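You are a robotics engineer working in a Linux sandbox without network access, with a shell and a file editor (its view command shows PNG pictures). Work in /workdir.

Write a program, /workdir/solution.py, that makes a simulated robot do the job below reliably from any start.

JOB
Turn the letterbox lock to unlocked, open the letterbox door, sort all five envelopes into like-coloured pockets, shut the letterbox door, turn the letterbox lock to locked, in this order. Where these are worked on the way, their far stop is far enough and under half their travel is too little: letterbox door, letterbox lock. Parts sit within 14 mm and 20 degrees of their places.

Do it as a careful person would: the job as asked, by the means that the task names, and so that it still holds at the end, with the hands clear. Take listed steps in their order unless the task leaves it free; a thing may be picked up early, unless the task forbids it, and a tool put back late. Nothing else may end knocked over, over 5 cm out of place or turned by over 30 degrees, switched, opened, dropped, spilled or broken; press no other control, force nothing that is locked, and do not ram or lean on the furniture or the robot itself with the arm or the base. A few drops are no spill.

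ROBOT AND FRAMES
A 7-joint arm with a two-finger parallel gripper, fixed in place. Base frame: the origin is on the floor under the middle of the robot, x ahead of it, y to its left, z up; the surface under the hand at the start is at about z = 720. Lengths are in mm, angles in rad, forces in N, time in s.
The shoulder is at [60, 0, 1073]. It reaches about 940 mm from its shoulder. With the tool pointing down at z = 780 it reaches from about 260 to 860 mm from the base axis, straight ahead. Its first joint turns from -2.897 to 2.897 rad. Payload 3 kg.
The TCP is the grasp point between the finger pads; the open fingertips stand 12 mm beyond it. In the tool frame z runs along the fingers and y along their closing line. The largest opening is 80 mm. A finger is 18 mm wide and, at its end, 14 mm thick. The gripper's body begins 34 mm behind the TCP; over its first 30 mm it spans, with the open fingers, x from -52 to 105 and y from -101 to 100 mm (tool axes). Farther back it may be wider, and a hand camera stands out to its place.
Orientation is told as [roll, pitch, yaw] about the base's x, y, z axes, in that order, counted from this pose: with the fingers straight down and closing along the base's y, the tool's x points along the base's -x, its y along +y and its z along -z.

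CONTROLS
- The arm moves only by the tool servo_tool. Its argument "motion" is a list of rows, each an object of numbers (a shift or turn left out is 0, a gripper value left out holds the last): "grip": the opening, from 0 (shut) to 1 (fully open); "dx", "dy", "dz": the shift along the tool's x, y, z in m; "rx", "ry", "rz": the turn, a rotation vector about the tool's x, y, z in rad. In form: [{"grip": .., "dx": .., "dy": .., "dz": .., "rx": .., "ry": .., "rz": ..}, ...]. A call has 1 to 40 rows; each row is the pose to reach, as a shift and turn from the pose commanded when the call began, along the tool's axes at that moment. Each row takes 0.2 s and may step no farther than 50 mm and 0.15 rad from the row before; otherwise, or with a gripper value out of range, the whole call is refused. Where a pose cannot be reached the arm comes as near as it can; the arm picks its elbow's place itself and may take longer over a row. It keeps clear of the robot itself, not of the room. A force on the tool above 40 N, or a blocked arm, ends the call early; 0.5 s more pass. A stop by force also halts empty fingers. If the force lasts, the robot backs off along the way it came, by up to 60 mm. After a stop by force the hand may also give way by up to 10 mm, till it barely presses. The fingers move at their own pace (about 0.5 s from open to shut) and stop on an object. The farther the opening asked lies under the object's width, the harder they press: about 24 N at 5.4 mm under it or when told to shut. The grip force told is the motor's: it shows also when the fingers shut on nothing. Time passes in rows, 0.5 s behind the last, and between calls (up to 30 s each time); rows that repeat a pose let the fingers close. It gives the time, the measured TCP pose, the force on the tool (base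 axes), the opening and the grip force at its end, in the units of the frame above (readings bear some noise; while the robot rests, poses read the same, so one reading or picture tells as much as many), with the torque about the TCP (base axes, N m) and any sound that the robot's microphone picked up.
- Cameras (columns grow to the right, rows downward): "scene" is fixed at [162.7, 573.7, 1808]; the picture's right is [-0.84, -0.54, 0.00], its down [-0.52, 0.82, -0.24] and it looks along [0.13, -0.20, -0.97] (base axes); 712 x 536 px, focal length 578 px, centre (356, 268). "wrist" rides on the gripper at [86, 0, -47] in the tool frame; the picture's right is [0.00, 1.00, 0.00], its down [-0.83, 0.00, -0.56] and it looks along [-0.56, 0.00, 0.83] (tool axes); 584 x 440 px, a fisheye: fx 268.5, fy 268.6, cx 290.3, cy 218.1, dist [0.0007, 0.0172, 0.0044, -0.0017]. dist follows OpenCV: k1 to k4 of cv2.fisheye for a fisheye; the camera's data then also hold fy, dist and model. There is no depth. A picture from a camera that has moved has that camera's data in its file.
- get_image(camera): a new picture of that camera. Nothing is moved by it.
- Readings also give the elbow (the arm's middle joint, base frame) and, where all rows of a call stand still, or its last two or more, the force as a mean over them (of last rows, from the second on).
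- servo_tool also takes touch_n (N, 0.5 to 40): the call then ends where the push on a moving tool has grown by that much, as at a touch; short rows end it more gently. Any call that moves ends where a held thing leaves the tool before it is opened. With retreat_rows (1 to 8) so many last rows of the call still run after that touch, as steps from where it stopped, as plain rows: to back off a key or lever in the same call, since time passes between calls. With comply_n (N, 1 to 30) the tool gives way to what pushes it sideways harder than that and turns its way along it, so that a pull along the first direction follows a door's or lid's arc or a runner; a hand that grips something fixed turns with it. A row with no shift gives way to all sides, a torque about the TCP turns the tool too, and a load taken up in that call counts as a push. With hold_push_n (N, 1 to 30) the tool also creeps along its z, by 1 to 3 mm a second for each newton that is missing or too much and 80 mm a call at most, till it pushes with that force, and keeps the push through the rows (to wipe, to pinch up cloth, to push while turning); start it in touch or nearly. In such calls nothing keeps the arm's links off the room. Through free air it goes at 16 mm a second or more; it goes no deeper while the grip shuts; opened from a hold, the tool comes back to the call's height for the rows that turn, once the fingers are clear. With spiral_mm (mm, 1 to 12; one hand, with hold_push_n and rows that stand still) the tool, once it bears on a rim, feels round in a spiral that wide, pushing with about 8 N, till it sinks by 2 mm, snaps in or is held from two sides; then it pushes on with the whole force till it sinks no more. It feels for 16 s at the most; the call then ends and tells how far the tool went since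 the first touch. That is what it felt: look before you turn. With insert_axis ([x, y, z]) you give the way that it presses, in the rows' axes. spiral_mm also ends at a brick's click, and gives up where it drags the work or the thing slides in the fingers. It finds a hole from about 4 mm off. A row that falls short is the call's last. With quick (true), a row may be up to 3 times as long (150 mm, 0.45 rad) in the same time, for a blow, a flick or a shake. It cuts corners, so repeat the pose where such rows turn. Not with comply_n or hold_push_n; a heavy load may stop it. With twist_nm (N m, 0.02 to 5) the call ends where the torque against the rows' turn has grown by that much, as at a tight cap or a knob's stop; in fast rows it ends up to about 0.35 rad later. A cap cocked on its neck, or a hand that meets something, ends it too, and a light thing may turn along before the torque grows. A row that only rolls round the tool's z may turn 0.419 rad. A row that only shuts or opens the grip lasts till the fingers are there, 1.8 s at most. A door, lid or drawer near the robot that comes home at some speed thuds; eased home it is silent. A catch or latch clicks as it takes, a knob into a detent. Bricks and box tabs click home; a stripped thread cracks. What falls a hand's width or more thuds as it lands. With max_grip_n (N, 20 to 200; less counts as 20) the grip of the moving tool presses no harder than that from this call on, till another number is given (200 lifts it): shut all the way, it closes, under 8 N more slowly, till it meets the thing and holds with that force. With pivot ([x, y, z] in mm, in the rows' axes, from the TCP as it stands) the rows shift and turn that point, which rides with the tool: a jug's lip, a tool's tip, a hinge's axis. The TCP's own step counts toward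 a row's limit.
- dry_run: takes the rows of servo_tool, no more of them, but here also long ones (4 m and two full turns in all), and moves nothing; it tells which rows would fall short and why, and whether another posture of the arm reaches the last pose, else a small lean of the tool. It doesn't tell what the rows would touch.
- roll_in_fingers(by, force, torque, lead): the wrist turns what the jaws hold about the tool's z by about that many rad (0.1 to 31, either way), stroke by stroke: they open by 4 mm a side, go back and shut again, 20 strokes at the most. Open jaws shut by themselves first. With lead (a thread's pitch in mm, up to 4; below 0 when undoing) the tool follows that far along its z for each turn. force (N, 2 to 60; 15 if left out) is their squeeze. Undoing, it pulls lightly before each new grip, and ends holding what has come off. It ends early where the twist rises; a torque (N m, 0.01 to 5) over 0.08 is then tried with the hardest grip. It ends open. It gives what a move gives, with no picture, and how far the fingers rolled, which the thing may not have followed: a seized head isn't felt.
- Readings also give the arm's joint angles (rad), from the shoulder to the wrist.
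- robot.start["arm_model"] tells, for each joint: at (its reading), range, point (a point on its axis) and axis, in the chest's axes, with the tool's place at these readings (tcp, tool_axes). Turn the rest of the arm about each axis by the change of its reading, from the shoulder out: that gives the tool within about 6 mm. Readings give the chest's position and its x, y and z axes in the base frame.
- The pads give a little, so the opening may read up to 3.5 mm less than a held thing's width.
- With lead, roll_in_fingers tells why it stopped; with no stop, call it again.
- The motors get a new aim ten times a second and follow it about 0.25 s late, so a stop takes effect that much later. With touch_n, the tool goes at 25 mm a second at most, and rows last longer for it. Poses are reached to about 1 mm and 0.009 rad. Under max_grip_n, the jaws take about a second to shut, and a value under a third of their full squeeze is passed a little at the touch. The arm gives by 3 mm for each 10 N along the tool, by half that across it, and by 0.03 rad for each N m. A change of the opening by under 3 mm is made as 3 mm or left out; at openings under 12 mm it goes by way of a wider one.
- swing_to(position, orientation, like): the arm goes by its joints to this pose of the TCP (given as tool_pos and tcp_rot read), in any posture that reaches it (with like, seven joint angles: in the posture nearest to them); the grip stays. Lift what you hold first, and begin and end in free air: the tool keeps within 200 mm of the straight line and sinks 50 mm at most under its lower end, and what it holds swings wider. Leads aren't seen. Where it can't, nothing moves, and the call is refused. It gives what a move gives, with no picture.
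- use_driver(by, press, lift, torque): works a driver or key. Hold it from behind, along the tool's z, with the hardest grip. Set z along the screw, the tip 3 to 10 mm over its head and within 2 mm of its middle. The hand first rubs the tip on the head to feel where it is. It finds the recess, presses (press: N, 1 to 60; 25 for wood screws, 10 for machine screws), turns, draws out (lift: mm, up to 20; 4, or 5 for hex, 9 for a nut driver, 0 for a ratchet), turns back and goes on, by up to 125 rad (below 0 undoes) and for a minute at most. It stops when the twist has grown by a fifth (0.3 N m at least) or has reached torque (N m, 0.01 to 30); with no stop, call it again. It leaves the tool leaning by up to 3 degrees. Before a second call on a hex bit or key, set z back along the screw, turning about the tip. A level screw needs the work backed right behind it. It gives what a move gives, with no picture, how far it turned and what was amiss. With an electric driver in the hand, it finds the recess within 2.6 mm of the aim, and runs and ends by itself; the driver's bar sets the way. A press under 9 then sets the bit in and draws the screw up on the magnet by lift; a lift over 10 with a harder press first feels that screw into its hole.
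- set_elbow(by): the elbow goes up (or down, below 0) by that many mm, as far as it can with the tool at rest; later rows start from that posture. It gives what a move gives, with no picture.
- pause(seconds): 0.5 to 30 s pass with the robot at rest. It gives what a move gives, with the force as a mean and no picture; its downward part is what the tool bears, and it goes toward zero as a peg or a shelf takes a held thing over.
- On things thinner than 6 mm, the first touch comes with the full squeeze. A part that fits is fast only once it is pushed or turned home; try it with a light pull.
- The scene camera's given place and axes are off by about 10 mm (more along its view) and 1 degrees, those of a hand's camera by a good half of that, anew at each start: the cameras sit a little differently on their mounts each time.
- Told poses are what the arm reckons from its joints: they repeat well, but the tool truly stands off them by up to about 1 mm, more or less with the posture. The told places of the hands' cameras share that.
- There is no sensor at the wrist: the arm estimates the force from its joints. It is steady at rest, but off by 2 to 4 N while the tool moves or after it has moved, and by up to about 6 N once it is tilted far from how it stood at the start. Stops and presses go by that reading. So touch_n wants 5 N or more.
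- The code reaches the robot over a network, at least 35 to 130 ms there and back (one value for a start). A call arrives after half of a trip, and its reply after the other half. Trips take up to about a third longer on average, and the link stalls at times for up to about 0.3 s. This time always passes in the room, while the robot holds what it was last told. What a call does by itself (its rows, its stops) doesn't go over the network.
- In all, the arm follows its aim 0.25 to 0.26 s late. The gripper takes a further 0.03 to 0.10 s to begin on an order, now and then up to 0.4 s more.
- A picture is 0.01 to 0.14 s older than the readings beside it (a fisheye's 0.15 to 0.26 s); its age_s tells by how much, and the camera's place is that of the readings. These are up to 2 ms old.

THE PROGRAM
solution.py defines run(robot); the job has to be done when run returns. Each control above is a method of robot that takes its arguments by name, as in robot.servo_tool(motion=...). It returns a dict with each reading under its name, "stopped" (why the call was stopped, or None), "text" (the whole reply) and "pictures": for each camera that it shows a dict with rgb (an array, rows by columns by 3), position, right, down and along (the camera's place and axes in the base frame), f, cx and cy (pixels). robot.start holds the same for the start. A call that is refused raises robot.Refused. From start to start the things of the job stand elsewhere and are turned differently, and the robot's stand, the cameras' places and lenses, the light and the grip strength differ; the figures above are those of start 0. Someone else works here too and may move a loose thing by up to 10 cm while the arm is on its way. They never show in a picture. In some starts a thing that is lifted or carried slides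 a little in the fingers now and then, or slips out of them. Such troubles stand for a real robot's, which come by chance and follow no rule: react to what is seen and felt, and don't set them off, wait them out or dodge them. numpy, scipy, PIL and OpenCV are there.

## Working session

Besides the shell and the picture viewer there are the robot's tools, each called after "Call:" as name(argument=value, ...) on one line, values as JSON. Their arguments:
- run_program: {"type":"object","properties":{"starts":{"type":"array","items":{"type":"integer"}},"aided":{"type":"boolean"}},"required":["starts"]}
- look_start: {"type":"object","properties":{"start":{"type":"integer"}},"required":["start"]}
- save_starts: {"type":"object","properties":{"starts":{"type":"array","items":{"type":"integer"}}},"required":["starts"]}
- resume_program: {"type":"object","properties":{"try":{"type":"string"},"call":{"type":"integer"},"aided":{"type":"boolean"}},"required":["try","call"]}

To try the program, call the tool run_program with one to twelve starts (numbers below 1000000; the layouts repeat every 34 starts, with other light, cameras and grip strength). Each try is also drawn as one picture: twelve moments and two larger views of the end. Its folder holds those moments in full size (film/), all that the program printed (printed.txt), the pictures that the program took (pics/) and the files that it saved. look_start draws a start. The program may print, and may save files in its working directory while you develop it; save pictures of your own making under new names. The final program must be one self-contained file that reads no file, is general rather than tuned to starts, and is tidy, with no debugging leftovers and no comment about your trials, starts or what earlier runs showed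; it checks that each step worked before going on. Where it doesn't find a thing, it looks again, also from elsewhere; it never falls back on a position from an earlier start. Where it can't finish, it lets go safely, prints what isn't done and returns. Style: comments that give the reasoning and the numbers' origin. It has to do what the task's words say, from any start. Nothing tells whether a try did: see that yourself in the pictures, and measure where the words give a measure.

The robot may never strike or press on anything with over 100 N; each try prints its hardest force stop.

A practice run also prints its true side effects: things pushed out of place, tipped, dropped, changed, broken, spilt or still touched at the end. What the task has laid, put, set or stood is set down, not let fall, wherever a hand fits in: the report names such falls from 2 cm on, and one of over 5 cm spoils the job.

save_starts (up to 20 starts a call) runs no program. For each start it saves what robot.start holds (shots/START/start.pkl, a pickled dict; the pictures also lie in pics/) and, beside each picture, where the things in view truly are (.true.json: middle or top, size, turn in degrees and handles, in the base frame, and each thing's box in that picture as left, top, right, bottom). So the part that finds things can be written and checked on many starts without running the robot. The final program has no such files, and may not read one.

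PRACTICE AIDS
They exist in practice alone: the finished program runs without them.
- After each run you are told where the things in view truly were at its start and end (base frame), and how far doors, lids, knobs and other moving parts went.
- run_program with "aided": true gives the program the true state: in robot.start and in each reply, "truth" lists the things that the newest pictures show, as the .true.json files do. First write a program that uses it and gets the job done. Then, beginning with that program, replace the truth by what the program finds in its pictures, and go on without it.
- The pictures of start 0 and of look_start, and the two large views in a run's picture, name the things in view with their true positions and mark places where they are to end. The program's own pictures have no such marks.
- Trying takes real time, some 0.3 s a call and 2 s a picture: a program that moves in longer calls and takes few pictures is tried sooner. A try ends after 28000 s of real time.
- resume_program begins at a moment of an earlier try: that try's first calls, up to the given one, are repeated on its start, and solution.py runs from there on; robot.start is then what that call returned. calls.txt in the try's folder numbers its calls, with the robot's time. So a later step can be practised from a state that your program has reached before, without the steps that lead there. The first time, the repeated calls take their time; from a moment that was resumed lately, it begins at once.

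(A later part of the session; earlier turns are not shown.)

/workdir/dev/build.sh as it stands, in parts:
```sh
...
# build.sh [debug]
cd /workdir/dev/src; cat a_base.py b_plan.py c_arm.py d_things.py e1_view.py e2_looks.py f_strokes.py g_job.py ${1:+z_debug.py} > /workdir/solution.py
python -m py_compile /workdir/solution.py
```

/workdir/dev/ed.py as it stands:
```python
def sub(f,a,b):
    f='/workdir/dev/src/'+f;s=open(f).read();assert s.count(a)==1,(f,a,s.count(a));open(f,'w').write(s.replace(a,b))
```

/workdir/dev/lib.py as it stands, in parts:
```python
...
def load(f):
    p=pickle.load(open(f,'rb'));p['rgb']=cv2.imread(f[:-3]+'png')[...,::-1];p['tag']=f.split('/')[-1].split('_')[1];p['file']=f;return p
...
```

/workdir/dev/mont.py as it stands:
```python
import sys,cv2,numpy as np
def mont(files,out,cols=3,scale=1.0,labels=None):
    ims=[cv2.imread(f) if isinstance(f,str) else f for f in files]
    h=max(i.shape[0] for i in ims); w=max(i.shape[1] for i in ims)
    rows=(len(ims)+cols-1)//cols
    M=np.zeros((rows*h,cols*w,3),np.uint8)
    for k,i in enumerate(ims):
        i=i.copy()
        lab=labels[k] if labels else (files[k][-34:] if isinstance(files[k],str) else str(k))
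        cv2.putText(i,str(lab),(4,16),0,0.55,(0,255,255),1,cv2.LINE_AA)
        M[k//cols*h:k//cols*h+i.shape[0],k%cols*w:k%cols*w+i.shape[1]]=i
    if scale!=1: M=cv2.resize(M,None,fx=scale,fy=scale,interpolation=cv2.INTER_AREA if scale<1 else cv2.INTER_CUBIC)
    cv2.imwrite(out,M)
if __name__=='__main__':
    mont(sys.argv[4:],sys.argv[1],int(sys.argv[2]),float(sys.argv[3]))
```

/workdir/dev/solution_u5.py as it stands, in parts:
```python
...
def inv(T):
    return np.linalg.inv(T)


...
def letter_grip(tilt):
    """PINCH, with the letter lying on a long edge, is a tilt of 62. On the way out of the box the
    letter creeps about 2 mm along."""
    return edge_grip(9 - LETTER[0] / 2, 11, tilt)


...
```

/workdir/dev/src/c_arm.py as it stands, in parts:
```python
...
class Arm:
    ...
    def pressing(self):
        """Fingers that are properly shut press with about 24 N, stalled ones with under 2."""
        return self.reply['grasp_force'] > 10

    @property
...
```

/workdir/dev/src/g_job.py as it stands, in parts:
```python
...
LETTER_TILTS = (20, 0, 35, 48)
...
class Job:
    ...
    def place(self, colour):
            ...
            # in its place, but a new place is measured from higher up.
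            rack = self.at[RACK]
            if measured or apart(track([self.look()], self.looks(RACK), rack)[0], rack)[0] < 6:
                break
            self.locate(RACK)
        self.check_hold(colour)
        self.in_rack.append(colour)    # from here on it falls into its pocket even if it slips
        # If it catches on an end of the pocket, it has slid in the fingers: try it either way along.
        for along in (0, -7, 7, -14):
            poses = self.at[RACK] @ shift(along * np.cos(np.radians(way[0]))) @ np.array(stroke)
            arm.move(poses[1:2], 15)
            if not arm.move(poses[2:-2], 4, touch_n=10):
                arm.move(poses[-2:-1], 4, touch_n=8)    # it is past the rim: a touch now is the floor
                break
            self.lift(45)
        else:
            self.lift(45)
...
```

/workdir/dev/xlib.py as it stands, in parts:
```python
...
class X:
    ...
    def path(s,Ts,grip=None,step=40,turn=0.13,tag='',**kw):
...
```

```bash
cd /workdir/dev; cat > lp.py <<'EOF'
exec(open('lib.py').read())
# letter's centre in the hand: after the pinch (steepengrip look) and before the pocket (place look), against the model
for r in sorted(sum((glob.glob(f'/workdir/runs/{a}_*') for a in sys.argv[1:]),[])):
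    o=r[-12:]
    for f in sorted(glob.glob(r+'/v*_wrist.pkl')):
        if 'steepengrip' not in f and '-place' not in f and '_place' not in f: continue
        p=pickle.load(open(f,'rb'));t=p['truth'].get('brown envelope')
        if not t or 'brown' in p['untaken']: continue
        c=inv(p['hand'])@[*t['centre'],1]
        if np.linalg.norm(c[:3])>170: continue
        res=[]
        for tilt in ((62,) if 'steepen' in f else LETTER_TILTS):
            e=(letter_grip(tilt)@c)[:3]-(0,0,-60);res.append((np.linalg.norm(e[::2]),tilt,e))
        _,tilt,e=min(res,key=lambda x:x[0])
        o+=f" | {'pinch' if 'steepen' in f else 'place'} t{tilt} r{np.hypot(c[0],c[2]):.1f} e{e} op{p['opening']}"
    if '|' in o: print(o)
print(np.hypot(106,49))
EOF
python lp.py 087 042 043 044 045 047 048 049 053 054 055 2>&1 | tail -60
```

```text
/042_start25 | pinch t62 r116.2 e[ 2.1 -1.2  6.4] op0.3 | place t48 r115.2 e[-2.7 -0.6 -1.8] op0.3
/042_start40 | pinch t62 r118.1 e[ 2.7 -0.5  2.6] op0.6 | place t20 r116.7 e[-0.8 -1.  -1.4] op0.6
/042_start43 | pinch t62 r115.2 e[1.1 0.3 6.6] op0.3 | place t0 r113.1 e[-3.9  0.6  0.3] op0.3
/042_start44 | pinch t62 r115.3 e[ 1.1 -0.6  6.2] op0.3 | place t20 r116.0 e[-2.1  1.2 -2.7] op0.3
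/042_start45 | pinch t62 r114.1 e[-0.3  0.7  5.9] op0.2 | place t0 r113.7 e[-4.4  1.  -2.1] op0.2
/042_start47 | pinch t62 r118.1 e[ 4.2 -0.7  6.5] op0.4 | place t48 r118.8 e[ 1.   0.9 -2.6] op0.4
/042_start48 | pinch t62 r116.3 e[1.8 0.2 5.3] op0.4 | place t20 r120.0 e[ 2.3  1.3 -2.6] op0.4
/042_start49 | pinch t62 r116.9 e[ 2.  -0.   4.2] op0.3 | place t48 r118.1 e[ 1.2  0.7 -0.5] op0.3
/042_start50 | pinch t62 r115.6 e[0.7 0.2 4.4] op0.3 | place t48 r114.6 e[-1.8 -0.2  1.2] op0.3
/042_start51 | pinch t62 r118.5 e[2.6 0.2 1.5] op0.4 | place t0 r117.8 e[ 0.6 -1.1 -1.2] op0.4
/042_start52 | pinch t62 r114.4 e[-1.5 -0.3  2.5] op0.4 | place t48 r115.9 e[-1.7  0.3 -1.6] op0.4
/042_start53 | pinch t62 r116.1 e[1.2 1.6 4.5] op0.6 | place t0 r117.0 e[-0.2 -0.7 -0.8] op0.6
/043_start54 | pinch t62 r118.6 e[2.5 0.3 0.9] op0.4 | place t20 r120.6 e[ 2.4  1.4 -3.7] op0.4
/043_start55 | pinch t62 r118.2 e[ 4.9 -0.3  8.3] op0.3 | place t0 r118.6 e[ 0.3 -0.6 -3.6] op0.3
/043_start56 | pinch t62 r114.9 e[0.3 1.5 5.4] op0.5 | place t35 r115.2 e[-2.9 -2.4 -2.3] op0.5
/043_start57 | pinch t62 r117.0 e[1.1 0.  2. ] op0.3 | place t48 r118.2 e[ 1.9 -3.   0.6] op0.3
/043_start58 | pinch t62 r115.5 e[-0.7  0.1  1.6] op0.3 | place t20 r117.6 e[1.1 0.1 0.5] op0.3
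/043_start59 | pinch t62 r116.4 e[ 1.3 -0.2  3.7] op0.2 | place t20 r115.9 e[-1.5 -0.2 -1. ] op0.2
/043_start60 | pinch t62 r119.7 e[3.9 0.9 1.5] op0.4 | place t0 r119.4 e[ 2.6 -0.4 -0.8] op0.6
/043_start61 | pinch t62 r117.4 e[1.3 0.5 1.2] op0.4 | place t35 r114.0 e[-4.5 -2.3 -2.9] op0.4
/043_start62 | pinch t62 r118.9 e[3.8 1.1 3.4] op0.3 | place t0 r119.2 e[ 1.3 -0.8 -3. ] op0.3
/043_start63 | pinch t62 r117.9 e[ 3.2 -0.6  4.5] op0.4 | place t0 r117.1 e[ 0.2 -3.1 -0.3] op0.4
/043_start64 | pinch t62 r115.0 e[ 1.2 -0.3  7.4] op0.2 | place t20 r114.9 e[-2.   1.1  0.1] op0.2
/043_start65 | pinch t62 r116.3 e[0.8 0.4 2.9] op0.3 | place t0 r115.2 e[-2.8  1.  -2.2] op0.3
047_start108 | pinch t62 r115.6 e[-1.6 -1.9 -0.7] op0.4 | place t20 r113.9 e[-2.8 -1.5  0.7] op0.4
087_start125 | pinch t62 r113.1 e[-3.3 -0.7  1.7] op0.3 | place t48 r113.0 e[-4.9 -0.8 -1.5] op0.3
087_start149 | pinch t62 r110.1 e[-3.  -0.1  9.9] op0.3 | place t48 r111.8 e[-4.3  0.7  2.5] op0.3
087_start152 | pinch t62 r106.8 e[-7.2 -0.4  8.3] op0.6 | place t48 r107.4 e[-8.5 -1.9  4. ] op0.6
116.77756633874505
```

```bash
cd /workdir/dev; cat > /tmp/fix.py <<'EOF'
from ed import sub
sub('c_arm.py', """        \"\"\"Fingers that are properly shut press with about 24 N, stalled ones with under 2.\"\"\"
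        return self.reply['grasp_force'] > 10
""", """        \"\"\"Shut fingers press with about 24 N or more; under half of that, they have stalled.\"\"\"
        return self.reply['grasp_force'] > 12
""")
sub('g_job.py', "for along in (0, -7, 7, -14):", "for along in (0, -7, 7, -14, 14):")
EOF
PYTHONPATH=. python /tmp/fix.py; ./build.sh; grep -c -i "truth\|pickle\|open(\|debug\|imwrite" ../solution.py; awk 'length>110' ../solution.py | wc -l; diff solution_u5.py ../solution.py; cp ../solution.py solution_u6.py; rm -rf src_old16; cp -r src src_old16
```

```text
0
0
341a342,346
>     def pressing(self):
>         """Shut fingers press with about 24 N or more; under half of that, they have stalled."""
>         return self.reply['grasp_force'] > 12
> 
>     @property
375a381,385
>     def approach(self, poses, step, touch_n):
>         """A move that should meet nothing."""
>         if self.move(poses, step, touch_n=touch_n):
>             raise Trouble('the fingers came down on something')
> 
388a399,407
>     def squeeze(self):
>         """Shuts the fingers on a thing. If they stall on it, only a run from wider apart helps."""
>         for _ in range(3):
>             self.grip(0)
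>             if self.pressing:
>                 return
>             self.grip(self.opening + 5)
>         raise Trouble('the fingers do not press')
> 
1143,1149c1162,1165
<         if name == FALLEN:    # the bare stand is much like the letter in size and colour
<             views[0].blank(block(self.at[STAND], *STAND_BLOCK))
<         frame, rating = track(views, self.looks(name), expected, 3 if name == BOX else 0)
<         if name == FALLEN:    # it may lie as high as the stand, or lean on something
<             frame, rating = fit(views, self.looks(name)[1], raised(frame, STAND_TOP / 2),
<                                 (30, 30, 20, 20, 20, 6), 30000)
<             frame = on_table(*frame[:2, 3], yaw_of(frame))
---
>         if name == FALLEN:
>             frame, rating = self.track_fallen(*views)
>         else:
>             frame, rating = track(views, self.looks(name), expected, 3 if name == BOX else 0)
1213c1229
<         self.arm.grip(0)
---
>         self.arm.squeeze()
1270,1271c1286
<             if self.move(BOX, stroke[:2], 12, touch_n=12):
<                 raise Trouble('the fingers came down on something')
---
>             self.arm.approach(self.at[BOX] @ np.array(stroke[:2]), 12, 12)
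1287c1302,1303
<         if arm.opening < 0.1 and fit([self.look()], looks, arm.pose, (0, 3, 0, 6, 0, 0), 200)[1] < 0.7:
---
>         felt = arm.pressing and arm.opening >= 0.1
>         if not felt and fit([self.look()], looks, arm.pose, (0, 3, 0, 6, 0, 0), 200)[1] < 0.7:
1336,1339c1352,1355
<         for pose, opening in zip(stroke[2:4], (8, 0)):
<             if arm.move([pose], 5, touch_n=10):
<                 raise Trouble('the fingers came down on something')
<             arm.grip(opening)
---
>         arm.approach(stroke[2:3], 5, 10)
>         arm.grip(8)
>         arm.approach(stroke[3:4], 5, 10)
>         arm.squeeze()
1381c1397
<         arm.grip(0)
---
>         arm.squeeze()
1462c1478
<         for along in (0, -7, 7, -14):
---
>         for along in (0, -7, 7, -14, 14):
1527a1544,1554
>     def track_fallen(self, view):
>         """Its place and the rating of that. It may lie as high as the stand, or lean on something."""
>         looks, stand = self.looks(FALLEN), block(self.at[STAND], *STAND_BLOCK)
>         view.blank(stand)    # the bare stand is much like the letter in size and colour
>         frame = raised(track([view], looks, self.at[FALLEN])[0], STAND_TOP / 2)
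>         frame, rating = fit([view], looks[1], frame, (30, 30, 20, 20, 20, 6), 30000)
>         frame = on_table(*frame[:2, 3], yaw_of(frame))
>         # The part of its outline that is rubbed out with the stand counts less against it.
>         hidden = (distance_to(stand, carry(frame, looks[1][:, :3]) + 5 * Z) < 0).mean()
>         return frame, rating / (1 - 0.6 * hidden)
> 
1634,1636c1661,1662
<         if arm.move(stroke[1:3], 10, touch_n=12):
<             raise Trouble('the fingers came down on something')
<         arm.grip(0)
---
>         arm.approach(stroke[1:3], 10, 12)
>         arm.squeeze()
```

Call:
run_program(starts=[160,161,162,163,164,165,166,167,168,169,170,171], aided=false)

```text
start 160: the program ran to its end; ended at 673 s after 395 calls; force stops 0; side effects: none; picture: runs/088_start160/film.png
truly, at the start (base frame, mm): letterbox door middle [348.0, 637.0, 858.0], turned to 0.0 degrees (shut 0.0, open 112.0); sorting rack middle [624.0, 420.0, 776.0], turned -88.0 degrees; red envelope middle [476.0, 224.0, 781.0], turned -65.0 degrees; purple envelope middle [418.0, 197.0, 781.0], turned -65.0 degrees; orange envelope middle [505.0, 238.0, 781.0], turned -65.0 degrees; teal envelope middle [447.0, 210.0, 781.0], turned -65.0 degrees; letter stand middle [459.0, 216.0, 738.0], turned -65.0 degrees; rubber stamp middle [707.0, 191.0, 759.0], turned -57.0 degrees
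truly, at the end (base frame, mm): letterbox lock middle [398.0, 591.0, 863.0], turned to 0.6 degrees (shut 0.0, open 90.0); letterbox door middle [350.0, 637.0, 858.0], turned to 0.0 degrees (shut 0.0, open 112.0); sorting rack middle [624.0, 420.0, 776.0], turned -88.0 degrees; brown envelope middle [564.0, 419.0, 791.0], turned 92.0 degrees; red envelope middle [598.0, 417.0, 797.0], turned -88.0 degrees; purple envelope middle [629.0, 424.0, 807.0], turned -88.0 degrees; orange envelope middle [662.0, 424.0, 817.0], turned -88.0 degrees; teal envelope middle [694.0, 425.0, 826.0], turned -88.0 degrees; black key middle [381.0, 587.0, 863.0], turned 41.0 degrees; letterbox middle [384.0, 666.0, 866.0], turned -50.0 degrees; letter stand middle [457.0, 215.0, 738.0], turned -65.0 degrees
truly, parts that move: letterbox door turns from 0 (shut) to 112 (open) degrees: 0 at the start, 0 to 112 on the way, 0 at the end; letterbox lock turns from 0 (shut) to 90 (open) degrees: 0 at the start, 0 to 89.2 on the way, 0.6 at the end

start 161: the program ran to its end; ended at 729 s after 423 calls; force stops 0; side effects: none; picture: runs/088_start161/film.png
truly, at the start (base frame, mm): letterbox door middle [466.0, 564.0, 858.0], turned to 0.0 degrees (shut 0.0, open 112.0); sorting rack middle [679.0, 372.0, 776.0], turned -166.0 degrees; red envelope middle [536.0, 158.0, 781.0], turned -56.0 degrees; purple envelope middle [483.0, 123.0, 781.0], turned -56.0 degrees; orange envelope middle [562.0, 176.0, 781.0], turned -56.0 degrees; teal envelope middle [509.0, 141.0, 781.0], turned -56.0 degrees; letter stand middle [520.0, 148.0, 738.0], turned -56.0 degrees; rubber stamp middle [778.0, 121.0, 759.0], turned -57.0 degrees
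truly, at the end (base frame, mm): letterbox lock middle [527.0, 539.0, 863.0], turned to 1.5 degrees (shut 0.0, open 90.0); letterbox door middle [466.0, 568.0, 858.0], turned to 0.1 degrees (shut 0.0, open 112.0); sorting rack middle [679.0, 372.0, 776.0], turned -166.0 degrees; brown envelope middle [670.0, 419.0, 791.0], turned 14.0 degrees; red envelope middle [670.0, 388.0, 796.0], turned -166.0 degrees; purple envelope middle [684.0, 358.0, 806.0], turned -166.0 degrees; orange envelope middle [687.0, 326.0, 816.0], turned -166.0 degrees; teal envelope middle [700.0, 296.0, 826.0], turned -166.0 degrees; black key middle [512.0, 530.0, 863.0], turned 58.0 degrees; letterbox middle [489.0, 606.0, 866.0], turned -31.0 degrees; letter stand middle [520.0, 148.0, 738.0], turned -56.0 degrees
truly, parts that move: letterbox door turns from 0 (shut) to 112 (open) degrees: 0 at the start, 0 to 112 on the way, 0.1 at the end; letterbox lock turns from 0 (shut) to 90 (open) degrees: 0 at the start, 0 to 88.7 on the way, 1.5 at the end

start 162: the program ran to its end; ended at 753 s after 420 calls; force stops 0; side effects: none; picture: runs/088_start162/film.png
truly, at the start (base frame, mm): letterbox lock middle [398.0, 626.0, 863.0], turned to 0.0 degrees (shut 0.0, open 90.0); letterbox door middle [368.0, 686.0, 858.0], turned to 0.0 degrees (shut 0.0, open 112.0); sorting rack middle [651.0, 493.0, 776.0], turned 130.0 degrees; red envelope middle [585.0, 274.0, 781.0], turned -48.0 degrees; purple envelope middle [538.0, 231.0, 781.0], turned -48.0 degrees; orange envelope middle [609.0, 296.0, 781.0], turned -48.0 degrees; teal envelope middle [561.0, 252.0, 781.0], turned -48.0 degrees; letter stand middle [571.0, 261.0, 738.0], turned -48.0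 degrees; black key middle [381.0, 628.0, 863.0], turned 20.0 degrees; letterbox middle [410.0, 702.0, 866.0], turned -70.0 degrees
truly, at the end (base frame, mm): letterbox lock middle [397.0, 626.0, 863.0], turned to 2.3 degrees (shut 0.0, open 90.0); letterbox door middle [368.0, 687.0, 858.0], turned to 0.0 degrees (shut 0.0, open 112.0); sorting rack middle [651.0, 493.0, 776.0], turned 130.0 degrees; brown envelope middle [687.0, 525.0, 791.0], turned -50.0 degrees; red envelope middle [666.0, 502.0, 796.0], turned -50.0 degrees; purple envelope middle [640.0, 484.0, 806.0], turned 130.0 degrees; orange envelope middle [615.0, 463.0, 816.0], turned 130.0 degrees; teal envelope middle [592.0, 441.0, 827.0], turned 130.0 degrees; black key middle [379.0, 628.0, 863.0], turned 20.0 degrees; letterbox middle [409.0, 702.0, 866.0], turned -70.0 degrees
truly, parts that move: letterbox lock turns from 0 (shut) to 90 (open) degrees: 0 at the start, 0 to 87.4 on the way, 2.3 at the end; letterbox door turns from 0 (shut) to 112 (open) degrees: 0 at the start, 0 to 112 on the way, 0 at the end

start 163: the program ran to its end; ended at 720 s after 427 calls; force stops 0; side effects: none; picture: runs/088_start163/film.png
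truly, at the start (base frame, mm): letterbox door middle [347.0, 680.0, 858.0], turned to 0.0 degrees (shut 0.0, open 112.0); sorting rack middle [604.0, 452.0, 776.0], turned 98.0 degrees; brown envelope middle [399.0, 692.0, 832.0], turned -158.0 degrees; red envelope middle [454.0, 234.0, 781.0], turned -57.0 degrees; purple envelope middle [401.0, 199.0, 781.0], turned -57.0 degrees; orange envelope middle [481.0, 251.0, 781.0], turned -57.0 degrees; teal envelope middle [427.0, 216.0, 781.0], turned -57.0 degrees; black key middle [361.0, 622.0, 863.0], turned 22.0 degrees; letterbox middle [389.0, 697.0, 866.0], turned -68.0 degrees
truly, at the end (base frame, mm): letterbox lock middle [375.0, 615.0, 863.0], turned to 0.9 degrees (shut 0.0, open 90.0); letterbox door middle [345.0, 676.0, 858.0], turned to 0.0 degrees (shut 0.0, open 112.0); sorting rack middle [604.0, 452.0, 776.0], turned 98.0 degrees; brown envelope middle [664.0, 461.0, 791.0], turned 98.0 degrees; red envelope middle [631.0, 456.0, 796.0], turned 98.0 degrees; purple envelope middle [599.0, 453.0, 806.0], turned -82.0 degrees; orange envelope middle [567.0, 451.0, 816.0], turned -82.0 degrees; teal envelope middle [536.0, 442.0, 826.0], turned 98.0 degrees; black key middle [357.0, 617.0, 863.0], turned 20.0 degrees; letterbox middle [387.0, 691.0, 866.0], turned -70.0 degrees
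truly, parts that move: letterbox door turns from 0 (shut) to 112 (open) degrees: 0 at the start, 0 to 112 on the way, 0 at the end; letterbox lock turns from 0 (shut) to 90 (open) degrees: 0 at the start, 0 to 89.1 on the way, 0.9 at the end; letter scale tare button slides from 0 (shut) to 2 (open) mm: -0 at the start, -0 to -0 on the way, -0 at the end

start 164: the program ran to its end; ended at 783 s after 446 calls; force stops 0; side effects: none; picture: runs/088_start164/film.png
truly, at the start (base frame, mm): letterbox door middle [392.0, 500.0, 858.0], turned to 0.0 degrees (shut 0.0, open 112.0); sorting rack middle [680.0, 371.0, 776.0], turned 142.0 degrees; red envelope middle [493.0, 196.0, 781.0], turned -63.0 degrees; purple envelope middle [436.0, 167.0, 781.0], turned -63.0 degrees; orange envelope middle [522.0, 211.0, 781.0], turned -63.0 degrees; teal envelope middle [465.0, 182.0, 781.0], turned -63.0 degrees; black key middle [425.0, 450.0, 863.0], turned 42.0 degrees; letterbox middle [426.0, 530.0, 866.0], turned -48.0 degrees
truly, at the end (base frame, mm): letterbox lock middle [439.0, 458.0, 863.0], turned to 1.0 degrees (shut 0.0, open 90.0); letterbox door middle [391.0, 505.0, 858.0], turned to 0.1 degrees (shut 0.0, open 112.0); sorting rack middle [680.0, 371.0, 776.0], turned 142.0 degrees; brown envelope middle [709.0, 410.0, 791.0], turned -38.0 degrees; red envelope middle [687.0, 388.0, 796.0], turned 142.0 degrees; purple envelope middle [670.0, 361.0, 806.0], turned 142.0 degrees; orange envelope middle [649.0, 337.0, 816.0], turned 142.0 degrees; teal envelope middle [630.0, 311.0, 826.0], turned 142.0 degrees; black key middle [422.0, 455.0, 863.0], turned 40.0 degrees; letterbox middle [425.0, 534.0, 866.0],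 turned -50.0 degrees; letter stand middle [475.0, 187.0, 738.0], turned -63.0 degrees
truly, parts that move: letterbox door turns from 0 (shut) to 112 (open) degrees: 0 at the start, 0 to 112 on the way, 0.1 at the end; letterbox lock turns from 0 (shut) to 90 (open) degrees: 0 at the start, 0 to 89.4 on the way, 1 at the end; letter scale tare button slides from 0 (shut) to 2 (open) mm: -0 at the start, -0 to -0 on the way, -0 at the end; top drawer slides from 0 (shut) to 380 (open) mm: 0 at the start, 0 to 0 on the way, 0 at the end

start 165: the program ran to its end; ended at 674 s after 403 calls; force stops 0; side effects: none; picture: runs/088_start165/film.png
truly, at the start (base frame, mm): letterbox door middle [364.0, 655.0, 858.0], turned to 0.0 degrees (shut 0.0, open 112.0); sorting rack middle [643.0, 489.0, 776.0], turned 10.0 degrees; red envelope middle [401.0, 387.0, 781.0], turned -54.0 degrees; purple envelope middle [349.0, 349.0, 781.0], turned -54.0 degrees; orange envelope middle [427.0, 406.0, 781.0], turned -54.0 degrees; teal envelope middle [375.0, 368.0, 781.0], turned -54.0 degrees; black key middle [373.0, 596.0, 863.0], turned 17.0 degrees; letter stand middle [385.0, 375.0, 738.0], turned -54.0 degrees
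truly, at the end (base frame, mm): letterbox lock middle [387.0, 594.0, 863.0], turned to 2.5 degrees (shut 0.0, open 90.0); letterbox door middle [362.0, 656.0, 858.0], turned to 0.0 degrees (shut 0.0, open 112.0); sorting rack middle [643.0, 489.0, 776.0], turned 10.0 degrees; brown envelope middle [653.0, 430.0, 791.0], turned 10.0 degrees; red envelope middle [651.0, 464.0, 796.0], turned 10.0 degrees; purple envelope middle [642.0, 494.0, 806.0], turned 10.0 degrees; orange envelope middle [638.0, 526.0, 816.0], turned 10.0 degrees; teal envelope middle [634.0, 558.0, 826.0], turned 10.0 degrees; black key middle [369.0, 597.0, 863.0], turned 15.0 degrees; letterbox middle [405.0, 668.0, 866.0], turned -75.0 degrees; letter stand middle [386.0, 377.0, 738.0], turned -54.0 degrees
truly, parts that move: letterbox door turns from 0 (shut) to 112 (open) degrees: 0 at the start, 0 to 110.5 on the way, 0 at the end; letterbox lock turns from 0 (shut) to 90 (open) degrees: 0 at the start, 0 to 87.3 on the way, 2.5 at the end

start 166: the program ran to its end; ended at 680 s after 395 calls; force stops 0; side effects: none; picture: runs/088_start166/film.png
truly, at the start (base frame, mm): letterbox lock middle [450.0, 571.0, 863.0], turned to 0.0 degrees (shut 0.0, open 90.0); letterbox door middle [403.0, 618.0, 858.0], turned to 0.0 degrees (shut 0.0, open 112.0); sorting rack middle [685.0, 387.0, 776.0], turned -79.0 degrees; brown envelope middle [448.0, 645.0, 832.0], turned -141.0 degrees; red envelope middle [553.0, 210.0, 781.0], turned -44.0 degrees; purple envelope middle [509.0, 164.0, 781.0], turned -44.0 degrees; orange envelope middle [575.0, 233.0, 781.0], turned -44.0 degrees; teal envelope middle [531.0, 187.0, 781.0], turned -44.0 degrees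; black key middle [433.0, 567.0, 863.0], turned 39.0 degrees; letterbox middle [437.0, 646.0, 866.0], turned -51.0 degrees; letter stand middle [540.0, 196.0, 738.0], turned -44.0 degrees
truly, at the end (base frame, mm): letterbox lock middle [450.0, 570.0, 863.0], turned to 1.9 degrees (shut 0.0, open 90.0); letterbox door middle [403.0, 618.0, 858.0], turned to 0.1 degrees (shut 0.0, open 112.0); sorting rack middle [685.0, 387.0, 776.0], turned -79.0 degrees; brown envelope middle [626.0, 372.0, 791.0], turned -79.0 degrees; red envelope middle [658.0, 383.0, 797.0], turned -79.0 degrees; purple envelope middle [689.0, 391.0, 806.0], turned -79.0 degrees; orange envelope middle [722.0, 391.0, 816.0], turned -79.0 degrees; teal envelope middle [752.0, 402.0, 826.0], turned -79.0 degrees; black key middle [433.0, 567.0, 863.0], turned 38.0 degrees; letterbox middle [438.0, 646.0, 866.0], turned -51.0 degrees
truly, parts that move: letterbox lock turns from 0 (shut) to 90 (open) degrees: 0 at the start, 0 to 87.2 on the way, 1.9 at the end; letterbox door turns from 0 (shut) to 112 (open) degrees: 0 at the start, 0 to 112 on the way, 0.1 at the end

start 167: the program ran to its end; ended at 655 s after 401 calls; force stops 0; side effects: none; picture: runs/088_start167/film.png
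truly, at the start (base frame, mm): letterbox door middle [338.0, 685.0, 858.0], turned to 0.0 degrees (shut 0.0, open 112.0); sorting rack middle [614.0, 568.0, 776.0], turned -104.0 degrees; red envelope middle [499.0, 366.0, 781.0], turned -44.0 degrees; purple envelope middle [455.0, 320.0, 781.0], turned -44.0 degrees; orange envelope middle [521.0, 389.0, 781.0], turned -44.0 degrees; teal envelope middle [477.0, 343.0, 781.0], turned -44.0 degrees; letter stand middle [486.0, 352.0, 738.0], turned -44.0 degrees
truly, at the end (base frame, mm): letterbox lock middle [408.0, 686.0, 863.0], turned to 0.5 degrees (shut 0.0, open 90.0); letterbox door middle [341.0, 688.0, 858.0], turned to 0.0 degrees (shut 0.0, open 112.0); sorting rack middle [614.0, 568.0, 776.0], turned -104.0 degrees; brown envelope middle [556.0, 581.0, 791.0], turned 76.0 degrees; red envelope middle [587.0, 570.0, 796.0], turned -104.0 degrees; purple envelope middle [620.0, 568.0, 806.0], turned -104.0 degrees; orange envelope middle [651.0, 560.0, 816.0], turned -104.0 degrees; teal envelope middle [681.0, 550.0, 826.0], turned -104.0 degrees; black key middle [398.0, 672.0, 863.0], turned 83.0 degrees; letterbox middle [346.0, 732.0, 866.0], turned -8.0 degrees; letter stand middle [486.0, 352.0, 738.0], turned -43.0 degrees
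truly, parts that move: letterbox door turns from 0 (shut) to 112 (open) degrees: 0 at the start, 0 to 112 on the way, 0 at the end; letterbox lock turns from 0 (shut) to 90 (open) degrees: 0 at the start, 0 to 89.9 on the way, 0.5 at the end

start 168: the program ran to its end; ended at 697 s after 396 calls; force stops 0; side effects: none; picture: runs/088_start168/film.png
truly, at the start (base frame, mm): letterbox door middle [677.0, 275.0, 858.0], turned to 0.0 degrees (shut 0.0, open 112.0); sorting rack middle [697.0, -77.0, 776.0], turned 162.0 degrees; brown envelope middle [721.0, 246.0, 832.0], turned 156.0 degrees; red envelope middle [437.0, -80.0, 781.0], turned -66.0 degrees; purple envelope middle [379.0, -106.0, 781.0], turned -66.0 degrees; orange envelope middle [466.0, -67.0, 781.0], turned -66.0 degrees; teal envelope middle [408.0, -93.0, 781.0], turned -66.0 degrees; black key middle [645.0, 224.0, 863.0], turned -24.0 degrees; letterbox middle [717.0, 257.0, 866.0], turned -114.0 degrees
truly, at the end (base frame, mm): letterbox lock middle [659.0, 210.0, 863.0], turned to 0.6 degrees (shut 0.0, open 90.0); letterbox door middle [680.0, 274.0, 858.0], turned to 0.0 degrees (shut 0.0, open 112.0); sorting rack middle [697.0, -77.0, 776.0], turned 162.0 degrees; brown envelope middle [716.0, -20.0, 791.0], turned 162.0 degrees; red envelope middle [705.0, -52.0, 796.0], turned 162.0 degrees; purple envelope middle [694.0, -82.0, 806.0], turned 162.0 degrees; orange envelope middle [683.0, -112.0, 816.0], turned 162.0 degrees; teal envelope middle [677.0, -144.0, 826.0], turned 162.0 degrees; black key middle [648.0, 224.0, 863.0], turned -23.0 degrees; letterbox middle [720.0, 257.0, 866.0], turned -114.0 degrees
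truly, parts that move: letterbox door turns from 0 (shut) to 112 (open) degrees: 0 at the start, 0 to 112 on the way, 0 at the end; letterbox lock turns from 0 (shut) to 90 (open) degrees: 0 at the start, 0 to 89.7 on the way, 0.6 at the end; top drawer slides from 0 (shut) to 380 (open) mm: 0 at the start, 0 to 0 on the way, 0 at the end

start 169: the program ran to its end; ended at 743 s after 408 calls; force stops 0; side effects: none; picture: runs/088_start169/film.png
truly, at the start (base frame, mm): letterbox door middle [675.0, 241.0, 858.0], turned to 0.0 degrees (shut 0.0, open 112.0); sorting rack middle [780.0, -116.0, 776.0], turned 83.0 degrees; red envelope middle [485.0, -109.0, 781.0], turned -67.0 degrees; purple envelope middle [426.0, -134.0, 781.0], turned -67.0 degrees; orange envelope middle [515.0, -96.0, 781.0], turned -67.0 degrees; teal envelope middle [456.0, -121.0, 781.0], turned -67.0 degrees; letter stand middle [467.0, -116.0, 738.0], turned -67.0 degrees; rubber stamp middle [635.0, -315.0, 759.0], turned -102.0 degrees; ink pad middle [715.0, -425.0, 728.0], turned -86.0 degrees
truly, at the end (base frame, mm): letterbox lock middle [647.0, 182.0, 863.0], turned to 1.2 degrees (shut 0.0, open 90.0); letterbox door middle [677.0, 242.0, 858.0], turned to 0.0 degrees (shut 0.0, open 112.0); sorting rack middle [780.0, -116.0, 776.0], turned 83.0 degrees; brown envelope middle [828.0, -123.0, 791.0], turned 83.0 degrees; red envelope middle [798.0, -117.0, 796.0], turned -97.0 degrees; purple envelope middle [766.0, -115.0, 806.0], turned 83.0 degrees; orange envelope middle [734.0, -112.0, 816.0], turned 83.0 degrees; teal envelope middle [703.0, -109.0, 827.0], turned 83.0 degrees; black key middle [638.0, 197.0, 863.0], turned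 -33.0 degrees; letterbox middle [714.0, 218.0, 866.0], turned -122.0 degrees
truly, parts that move: letterbox door turns from 0 (shut) to 112 (open) degrees: 0 at the start, 0 to 112 on the way, 0 at the end; letterbox lock turns from 0 (shut) to 90 (open) degrees: 0 at the start, 0 to 89.4 on the way, 1.2 at the end; letter scale tare button slides from 0 (shut) to 2 (open) mm: -0 at the start, -0 to -0 on the way, -0 at the end

start 170: the program ran to its end; ended at 767 s after 449 calls; force stops 0; side effects: none; picture: runs/088_start170/film.png
truly, at the start (base frame, mm): letterbox lock middle [376.0, 550.0, 863.0], turned to 0.0 degrees (shut 0.0, open 90.0); letterbox door middle [344.0, 609.0, 858.0], turned to 0.0 degrees (shut 0.0, open 112.0); sorting rack middle [605.0, 412.0, 776.0], turned 56.0 degrees; brown envelope middle [395.0, 622.0, 832.0], turned -157.0 degrees; red envelope middle [371.0, 281.0, 781.0], turned -50.0 degrees; purple envelope middle [322.0, 240.0, 781.0], turned -50.0 degrees; orange envelope middle [396.0, 302.0, 781.0], turned -50.0 degrees; teal envelope middle [347.0, 261.0, 781.0], turned -50.0 degrees; black key middle [358.0, 551.0, 863.0], turned 23.0 degrees; letterbox middle [385.0, 626.0, 866.0], turned -67.0 degrees; letter stand middle [357.0, 269.0, 738.0], turned -50.0 degrees
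truly, at the end (base frame, mm): letterbox lock middle [379.0, 548.0, 863.0], turned to 2.4 degrees (shut 0.0, open 90.0); letterbox door middle [345.0, 606.0, 858.0], turned to 0.0 degrees (shut 0.0, open 112.0); sorting rack middle [605.0, 412.0, 776.0], turned 56.0 degrees; brown envelope middle [656.0, 379.0, 791.0], turned 56.0 degrees; red envelope middle [627.0, 396.0, 796.0], turned 56.0 degrees; purple envelope middle [599.0, 412.0, 806.0], turned 56.0 degrees; orange envelope middle [574.0, 432.0, 816.0], turned -124.0 degrees; teal envelope middle [548.0, 451.0, 826.0], turned -124.0 degrees; black key middle [361.0, 548.0, 863.0], turned 27.0 degrees; letterbox middle [385.0, 624.0, 866.0], turned -65.0 degrees; letter stand middle [357.0, 269.0, 738.0], turned -49.0 degrees
truly, parts that move: letterbox lock turns from 0 (shut) to 90 (open) degrees: 0 at the start, 0 to 87.9 on the way, 2.4 at the end; letterbox door turns from 0 (shut) to 112 (open) degrees: 0 at the start, 0 to 112 on the way, 0 at the end

start 171: the program ran to its end; ended at 705 s after 409 calls; force stops 0; side effects: none; picture: runs/088_start171/film.png
truly, at the start (base frame, mm): letterbox lock middle [401.0, 627.0, 863.0], turned to 0.0 degrees (shut 0.0, open 90.0); letterbox door middle [346.0, 665.0, 858.0], turned to 0.0 degrees (shut 0.0, open 112.0); sorting rack middle [624.0, 547.0, 776.0], turned 74.0 degrees; red envelope middle [516.0, 308.0, 781.0], turned -56.0 degrees; purple envelope middle [463.0, 273.0, 781.0], turned -56.0 degrees; orange envelope middle [543.0, 326.0, 781.0], turned -56.0 degrees; teal envelope middle [489.0, 291.0, 781.0], turned -56.0 degrees; letter stand middle [500.0, 298.0, 738.0], turned -56.0 degrees
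truly, at the end (base frame, mm): letterbox lock middle [404.0, 628.0, 863.0], turned to 2.6 degrees (shut 0.0, open 90.0); letterbox door middle [349.0, 666.0, 858.0], turned to 0.0 degrees (shut 0.0, open 112.0); sorting rack middle [624.0, 547.0, 776.0], turned 74.0 degrees; brown envelope middle [681.0, 529.0, 791.0], turned 74.0 degrees; red envelope middle [650.0, 542.0, 796.0], turned 74.0 degrees; purple envelope middle [619.0, 549.0, 806.0], turned 74.0 degrees; orange envelope middle [590.0, 562.0, 816.0], turned -106.0 degrees; teal envelope middle [558.0, 569.0, 826.0], turned -106.0 degrees; black key middle [388.0, 621.0, 863.0], turned 49.0 degrees; letterbox middle [378.0, 700.0, 866.0], turned -41.0 degrees; letter stand middle [500.0, 298.0, 738.0], turned -56.0 degrees
truly, parts that move: letterbox lock turns from 0 (shut) to 90 (open) degrees: 0 at the start, 0 to 87.5 on the way, 2.6 at the end; letterbox door turns from 0 (shut) to 112 (open) degrees: 0 at the start, 0 to 112 on the way, 0 at the end
```

```bash
cd /workdir; md5sum solution.py dev/solution_u6.py runs/088_start171/solution.py; cat runs/088_start*/printed.txt; python - <<'EOF'
import numpy as np
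# start: rack x,y,yaw ; brown, red, purple, orange, teal (x,y,z) as reported at the end
R={160:((624,420,-88),(564,419,791),(598,417,797),(629,424,807),(662,424,817),(694,425,826)),
161:((679,372,-166),(670,419,791),(670,388,796),(684,358,806),(687,326,816),(700,296,826)),
162:((651,493,130),(687,525,791),(666,502,796),(640,484,806),(615,463,816),(592,441,827)),
163:((604,452,98),(664,461,791),(631,456,796),(599,453,806),(567,451,816),(536,442,826)),
164:((680,371,142),(709,410,791),(687,388,796),(670,361,806),(649,337,816),(630,311,826)),
165:((643,489,10),(653,430,791),(651,464,796),(642,494,806),(638,526,816),(634,558,826)),
166:((685,387,-79),(626,372,791),(658,383,797),(689,391,806),(722,391,816),(752,402,826)),
167:((614,568,-104),(556,581,791),(587,570,796),(620,568,806),(651,560,816),(681,550,826)),
168:((697,-77,162),(716,-20,791),(705,-52,796),(694,-82,806),(683,-112,816),(677,-144,826)),
169:((780,-116,83),(828,-123,791),(798,-117,796),(766,-115,806),(734,-112,816),(703,-109,827)),
170:((605,412,56),(656,379,791),(627,396,796),(599,412,806),(574,432,816),(548,451,826)),
171:((624,547,74),(681,529,791),(650,542,796),(619,549,806),(590,562,816),(558,569,826))}
for s,(r,*E) in R.items():
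    a=np.radians(r[2]);M=np.array([[np.cos(a),np.sin(a)],[-np.sin(a),np.cos(a)]]);o=[]
    for i,e in enumerate(E):
        x,y=M@(np.array(e[:2])-r[:2]);h=120 if i==0 else 110
        o.append((x,y-(-54+32*i),e[2]-h/2-(720+12+10*i)))
    o=np.abs(o).max(0);print(s,'worst along %.0f, across %.0f, off the pocket floor %.0f mm'%tuple(o))
EOF
python - <<'EOF'
import sys,glob; sys.path.insert(0,'/workdir/dev')
import cv2
from mont import mont
fs=sorted(glob.glob('/workdir/runs/088_start*/film/11_*.png'))
mont(fs,'/workdir/dev/m1.png',4,0.6,[f.split('/')[3] for f in fs])
EOF
```

```text
8a727585e076c7c91e997411348942bb  solution.py
8a727585e076c7c91e997411348942bb  dev/solution_u6.py
8a727585e076c7c91e997411348942bb  runs/088_start171/solution.py
160 worst along 4, across 6, off the pocket floor 1 mm
161 worst along 5, across 6, off the pocket floor 1 mm
162 worst along 3, across 6, off the pocket floor 1 mm
163 worst along 4, across 7, off the pocket floor 1 mm
164 worst along 5, across 5, off the pocket floor 1 mm
165 worst along 4, across 6, off the pocket floor 1 mm
166 worst along 3, across 7, off the pocket floor 1 mm
167 worst along 5, across 5, off the pocket floor 1 mm
168 worst along 2, across 6, off the pocket floor 1 mm
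169 worst along 2, across 6, off the pocket floor 1 mm
170 worst along 3, across 7, off the pocket floor 1 mm
171 worst along 5, across 6, off the pocket floor 1 mm
```

View /workdir/dev/m1.png

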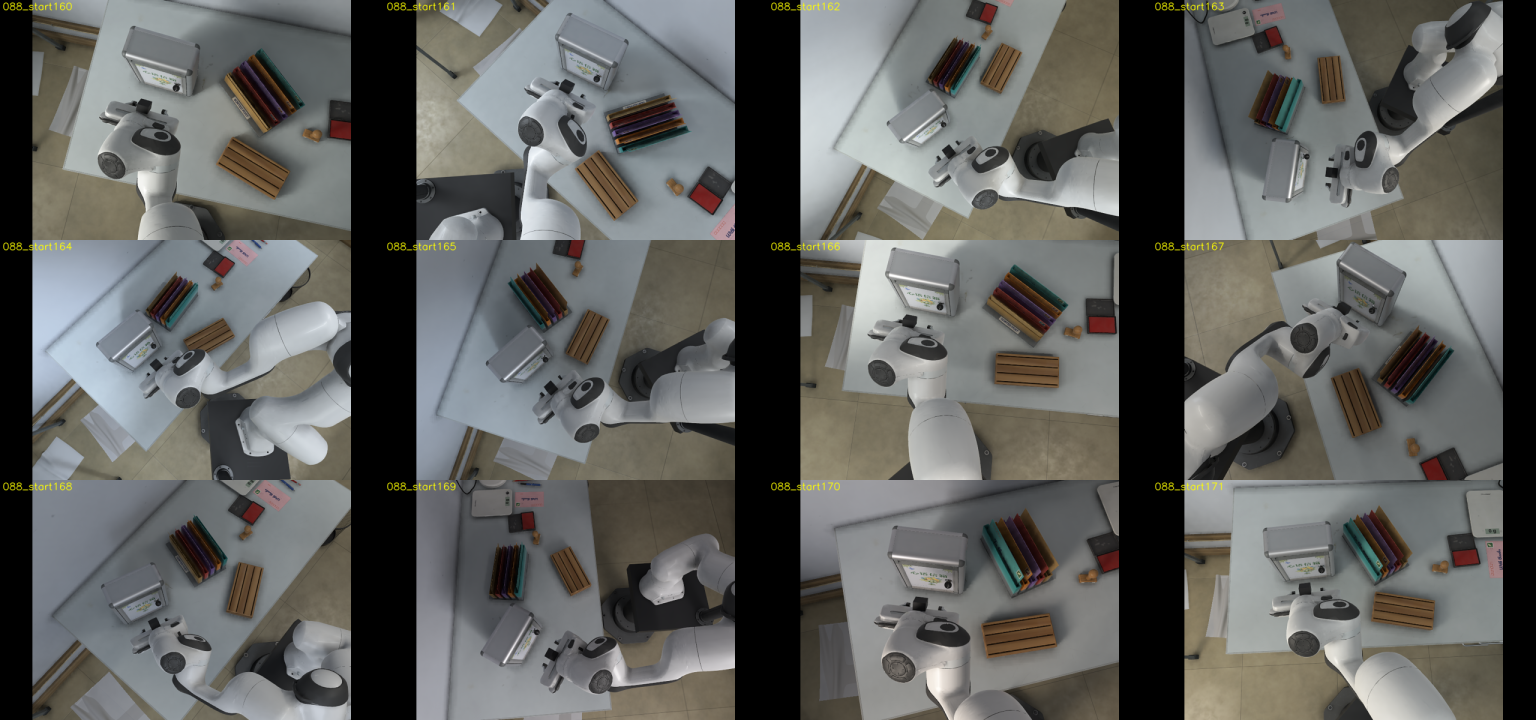

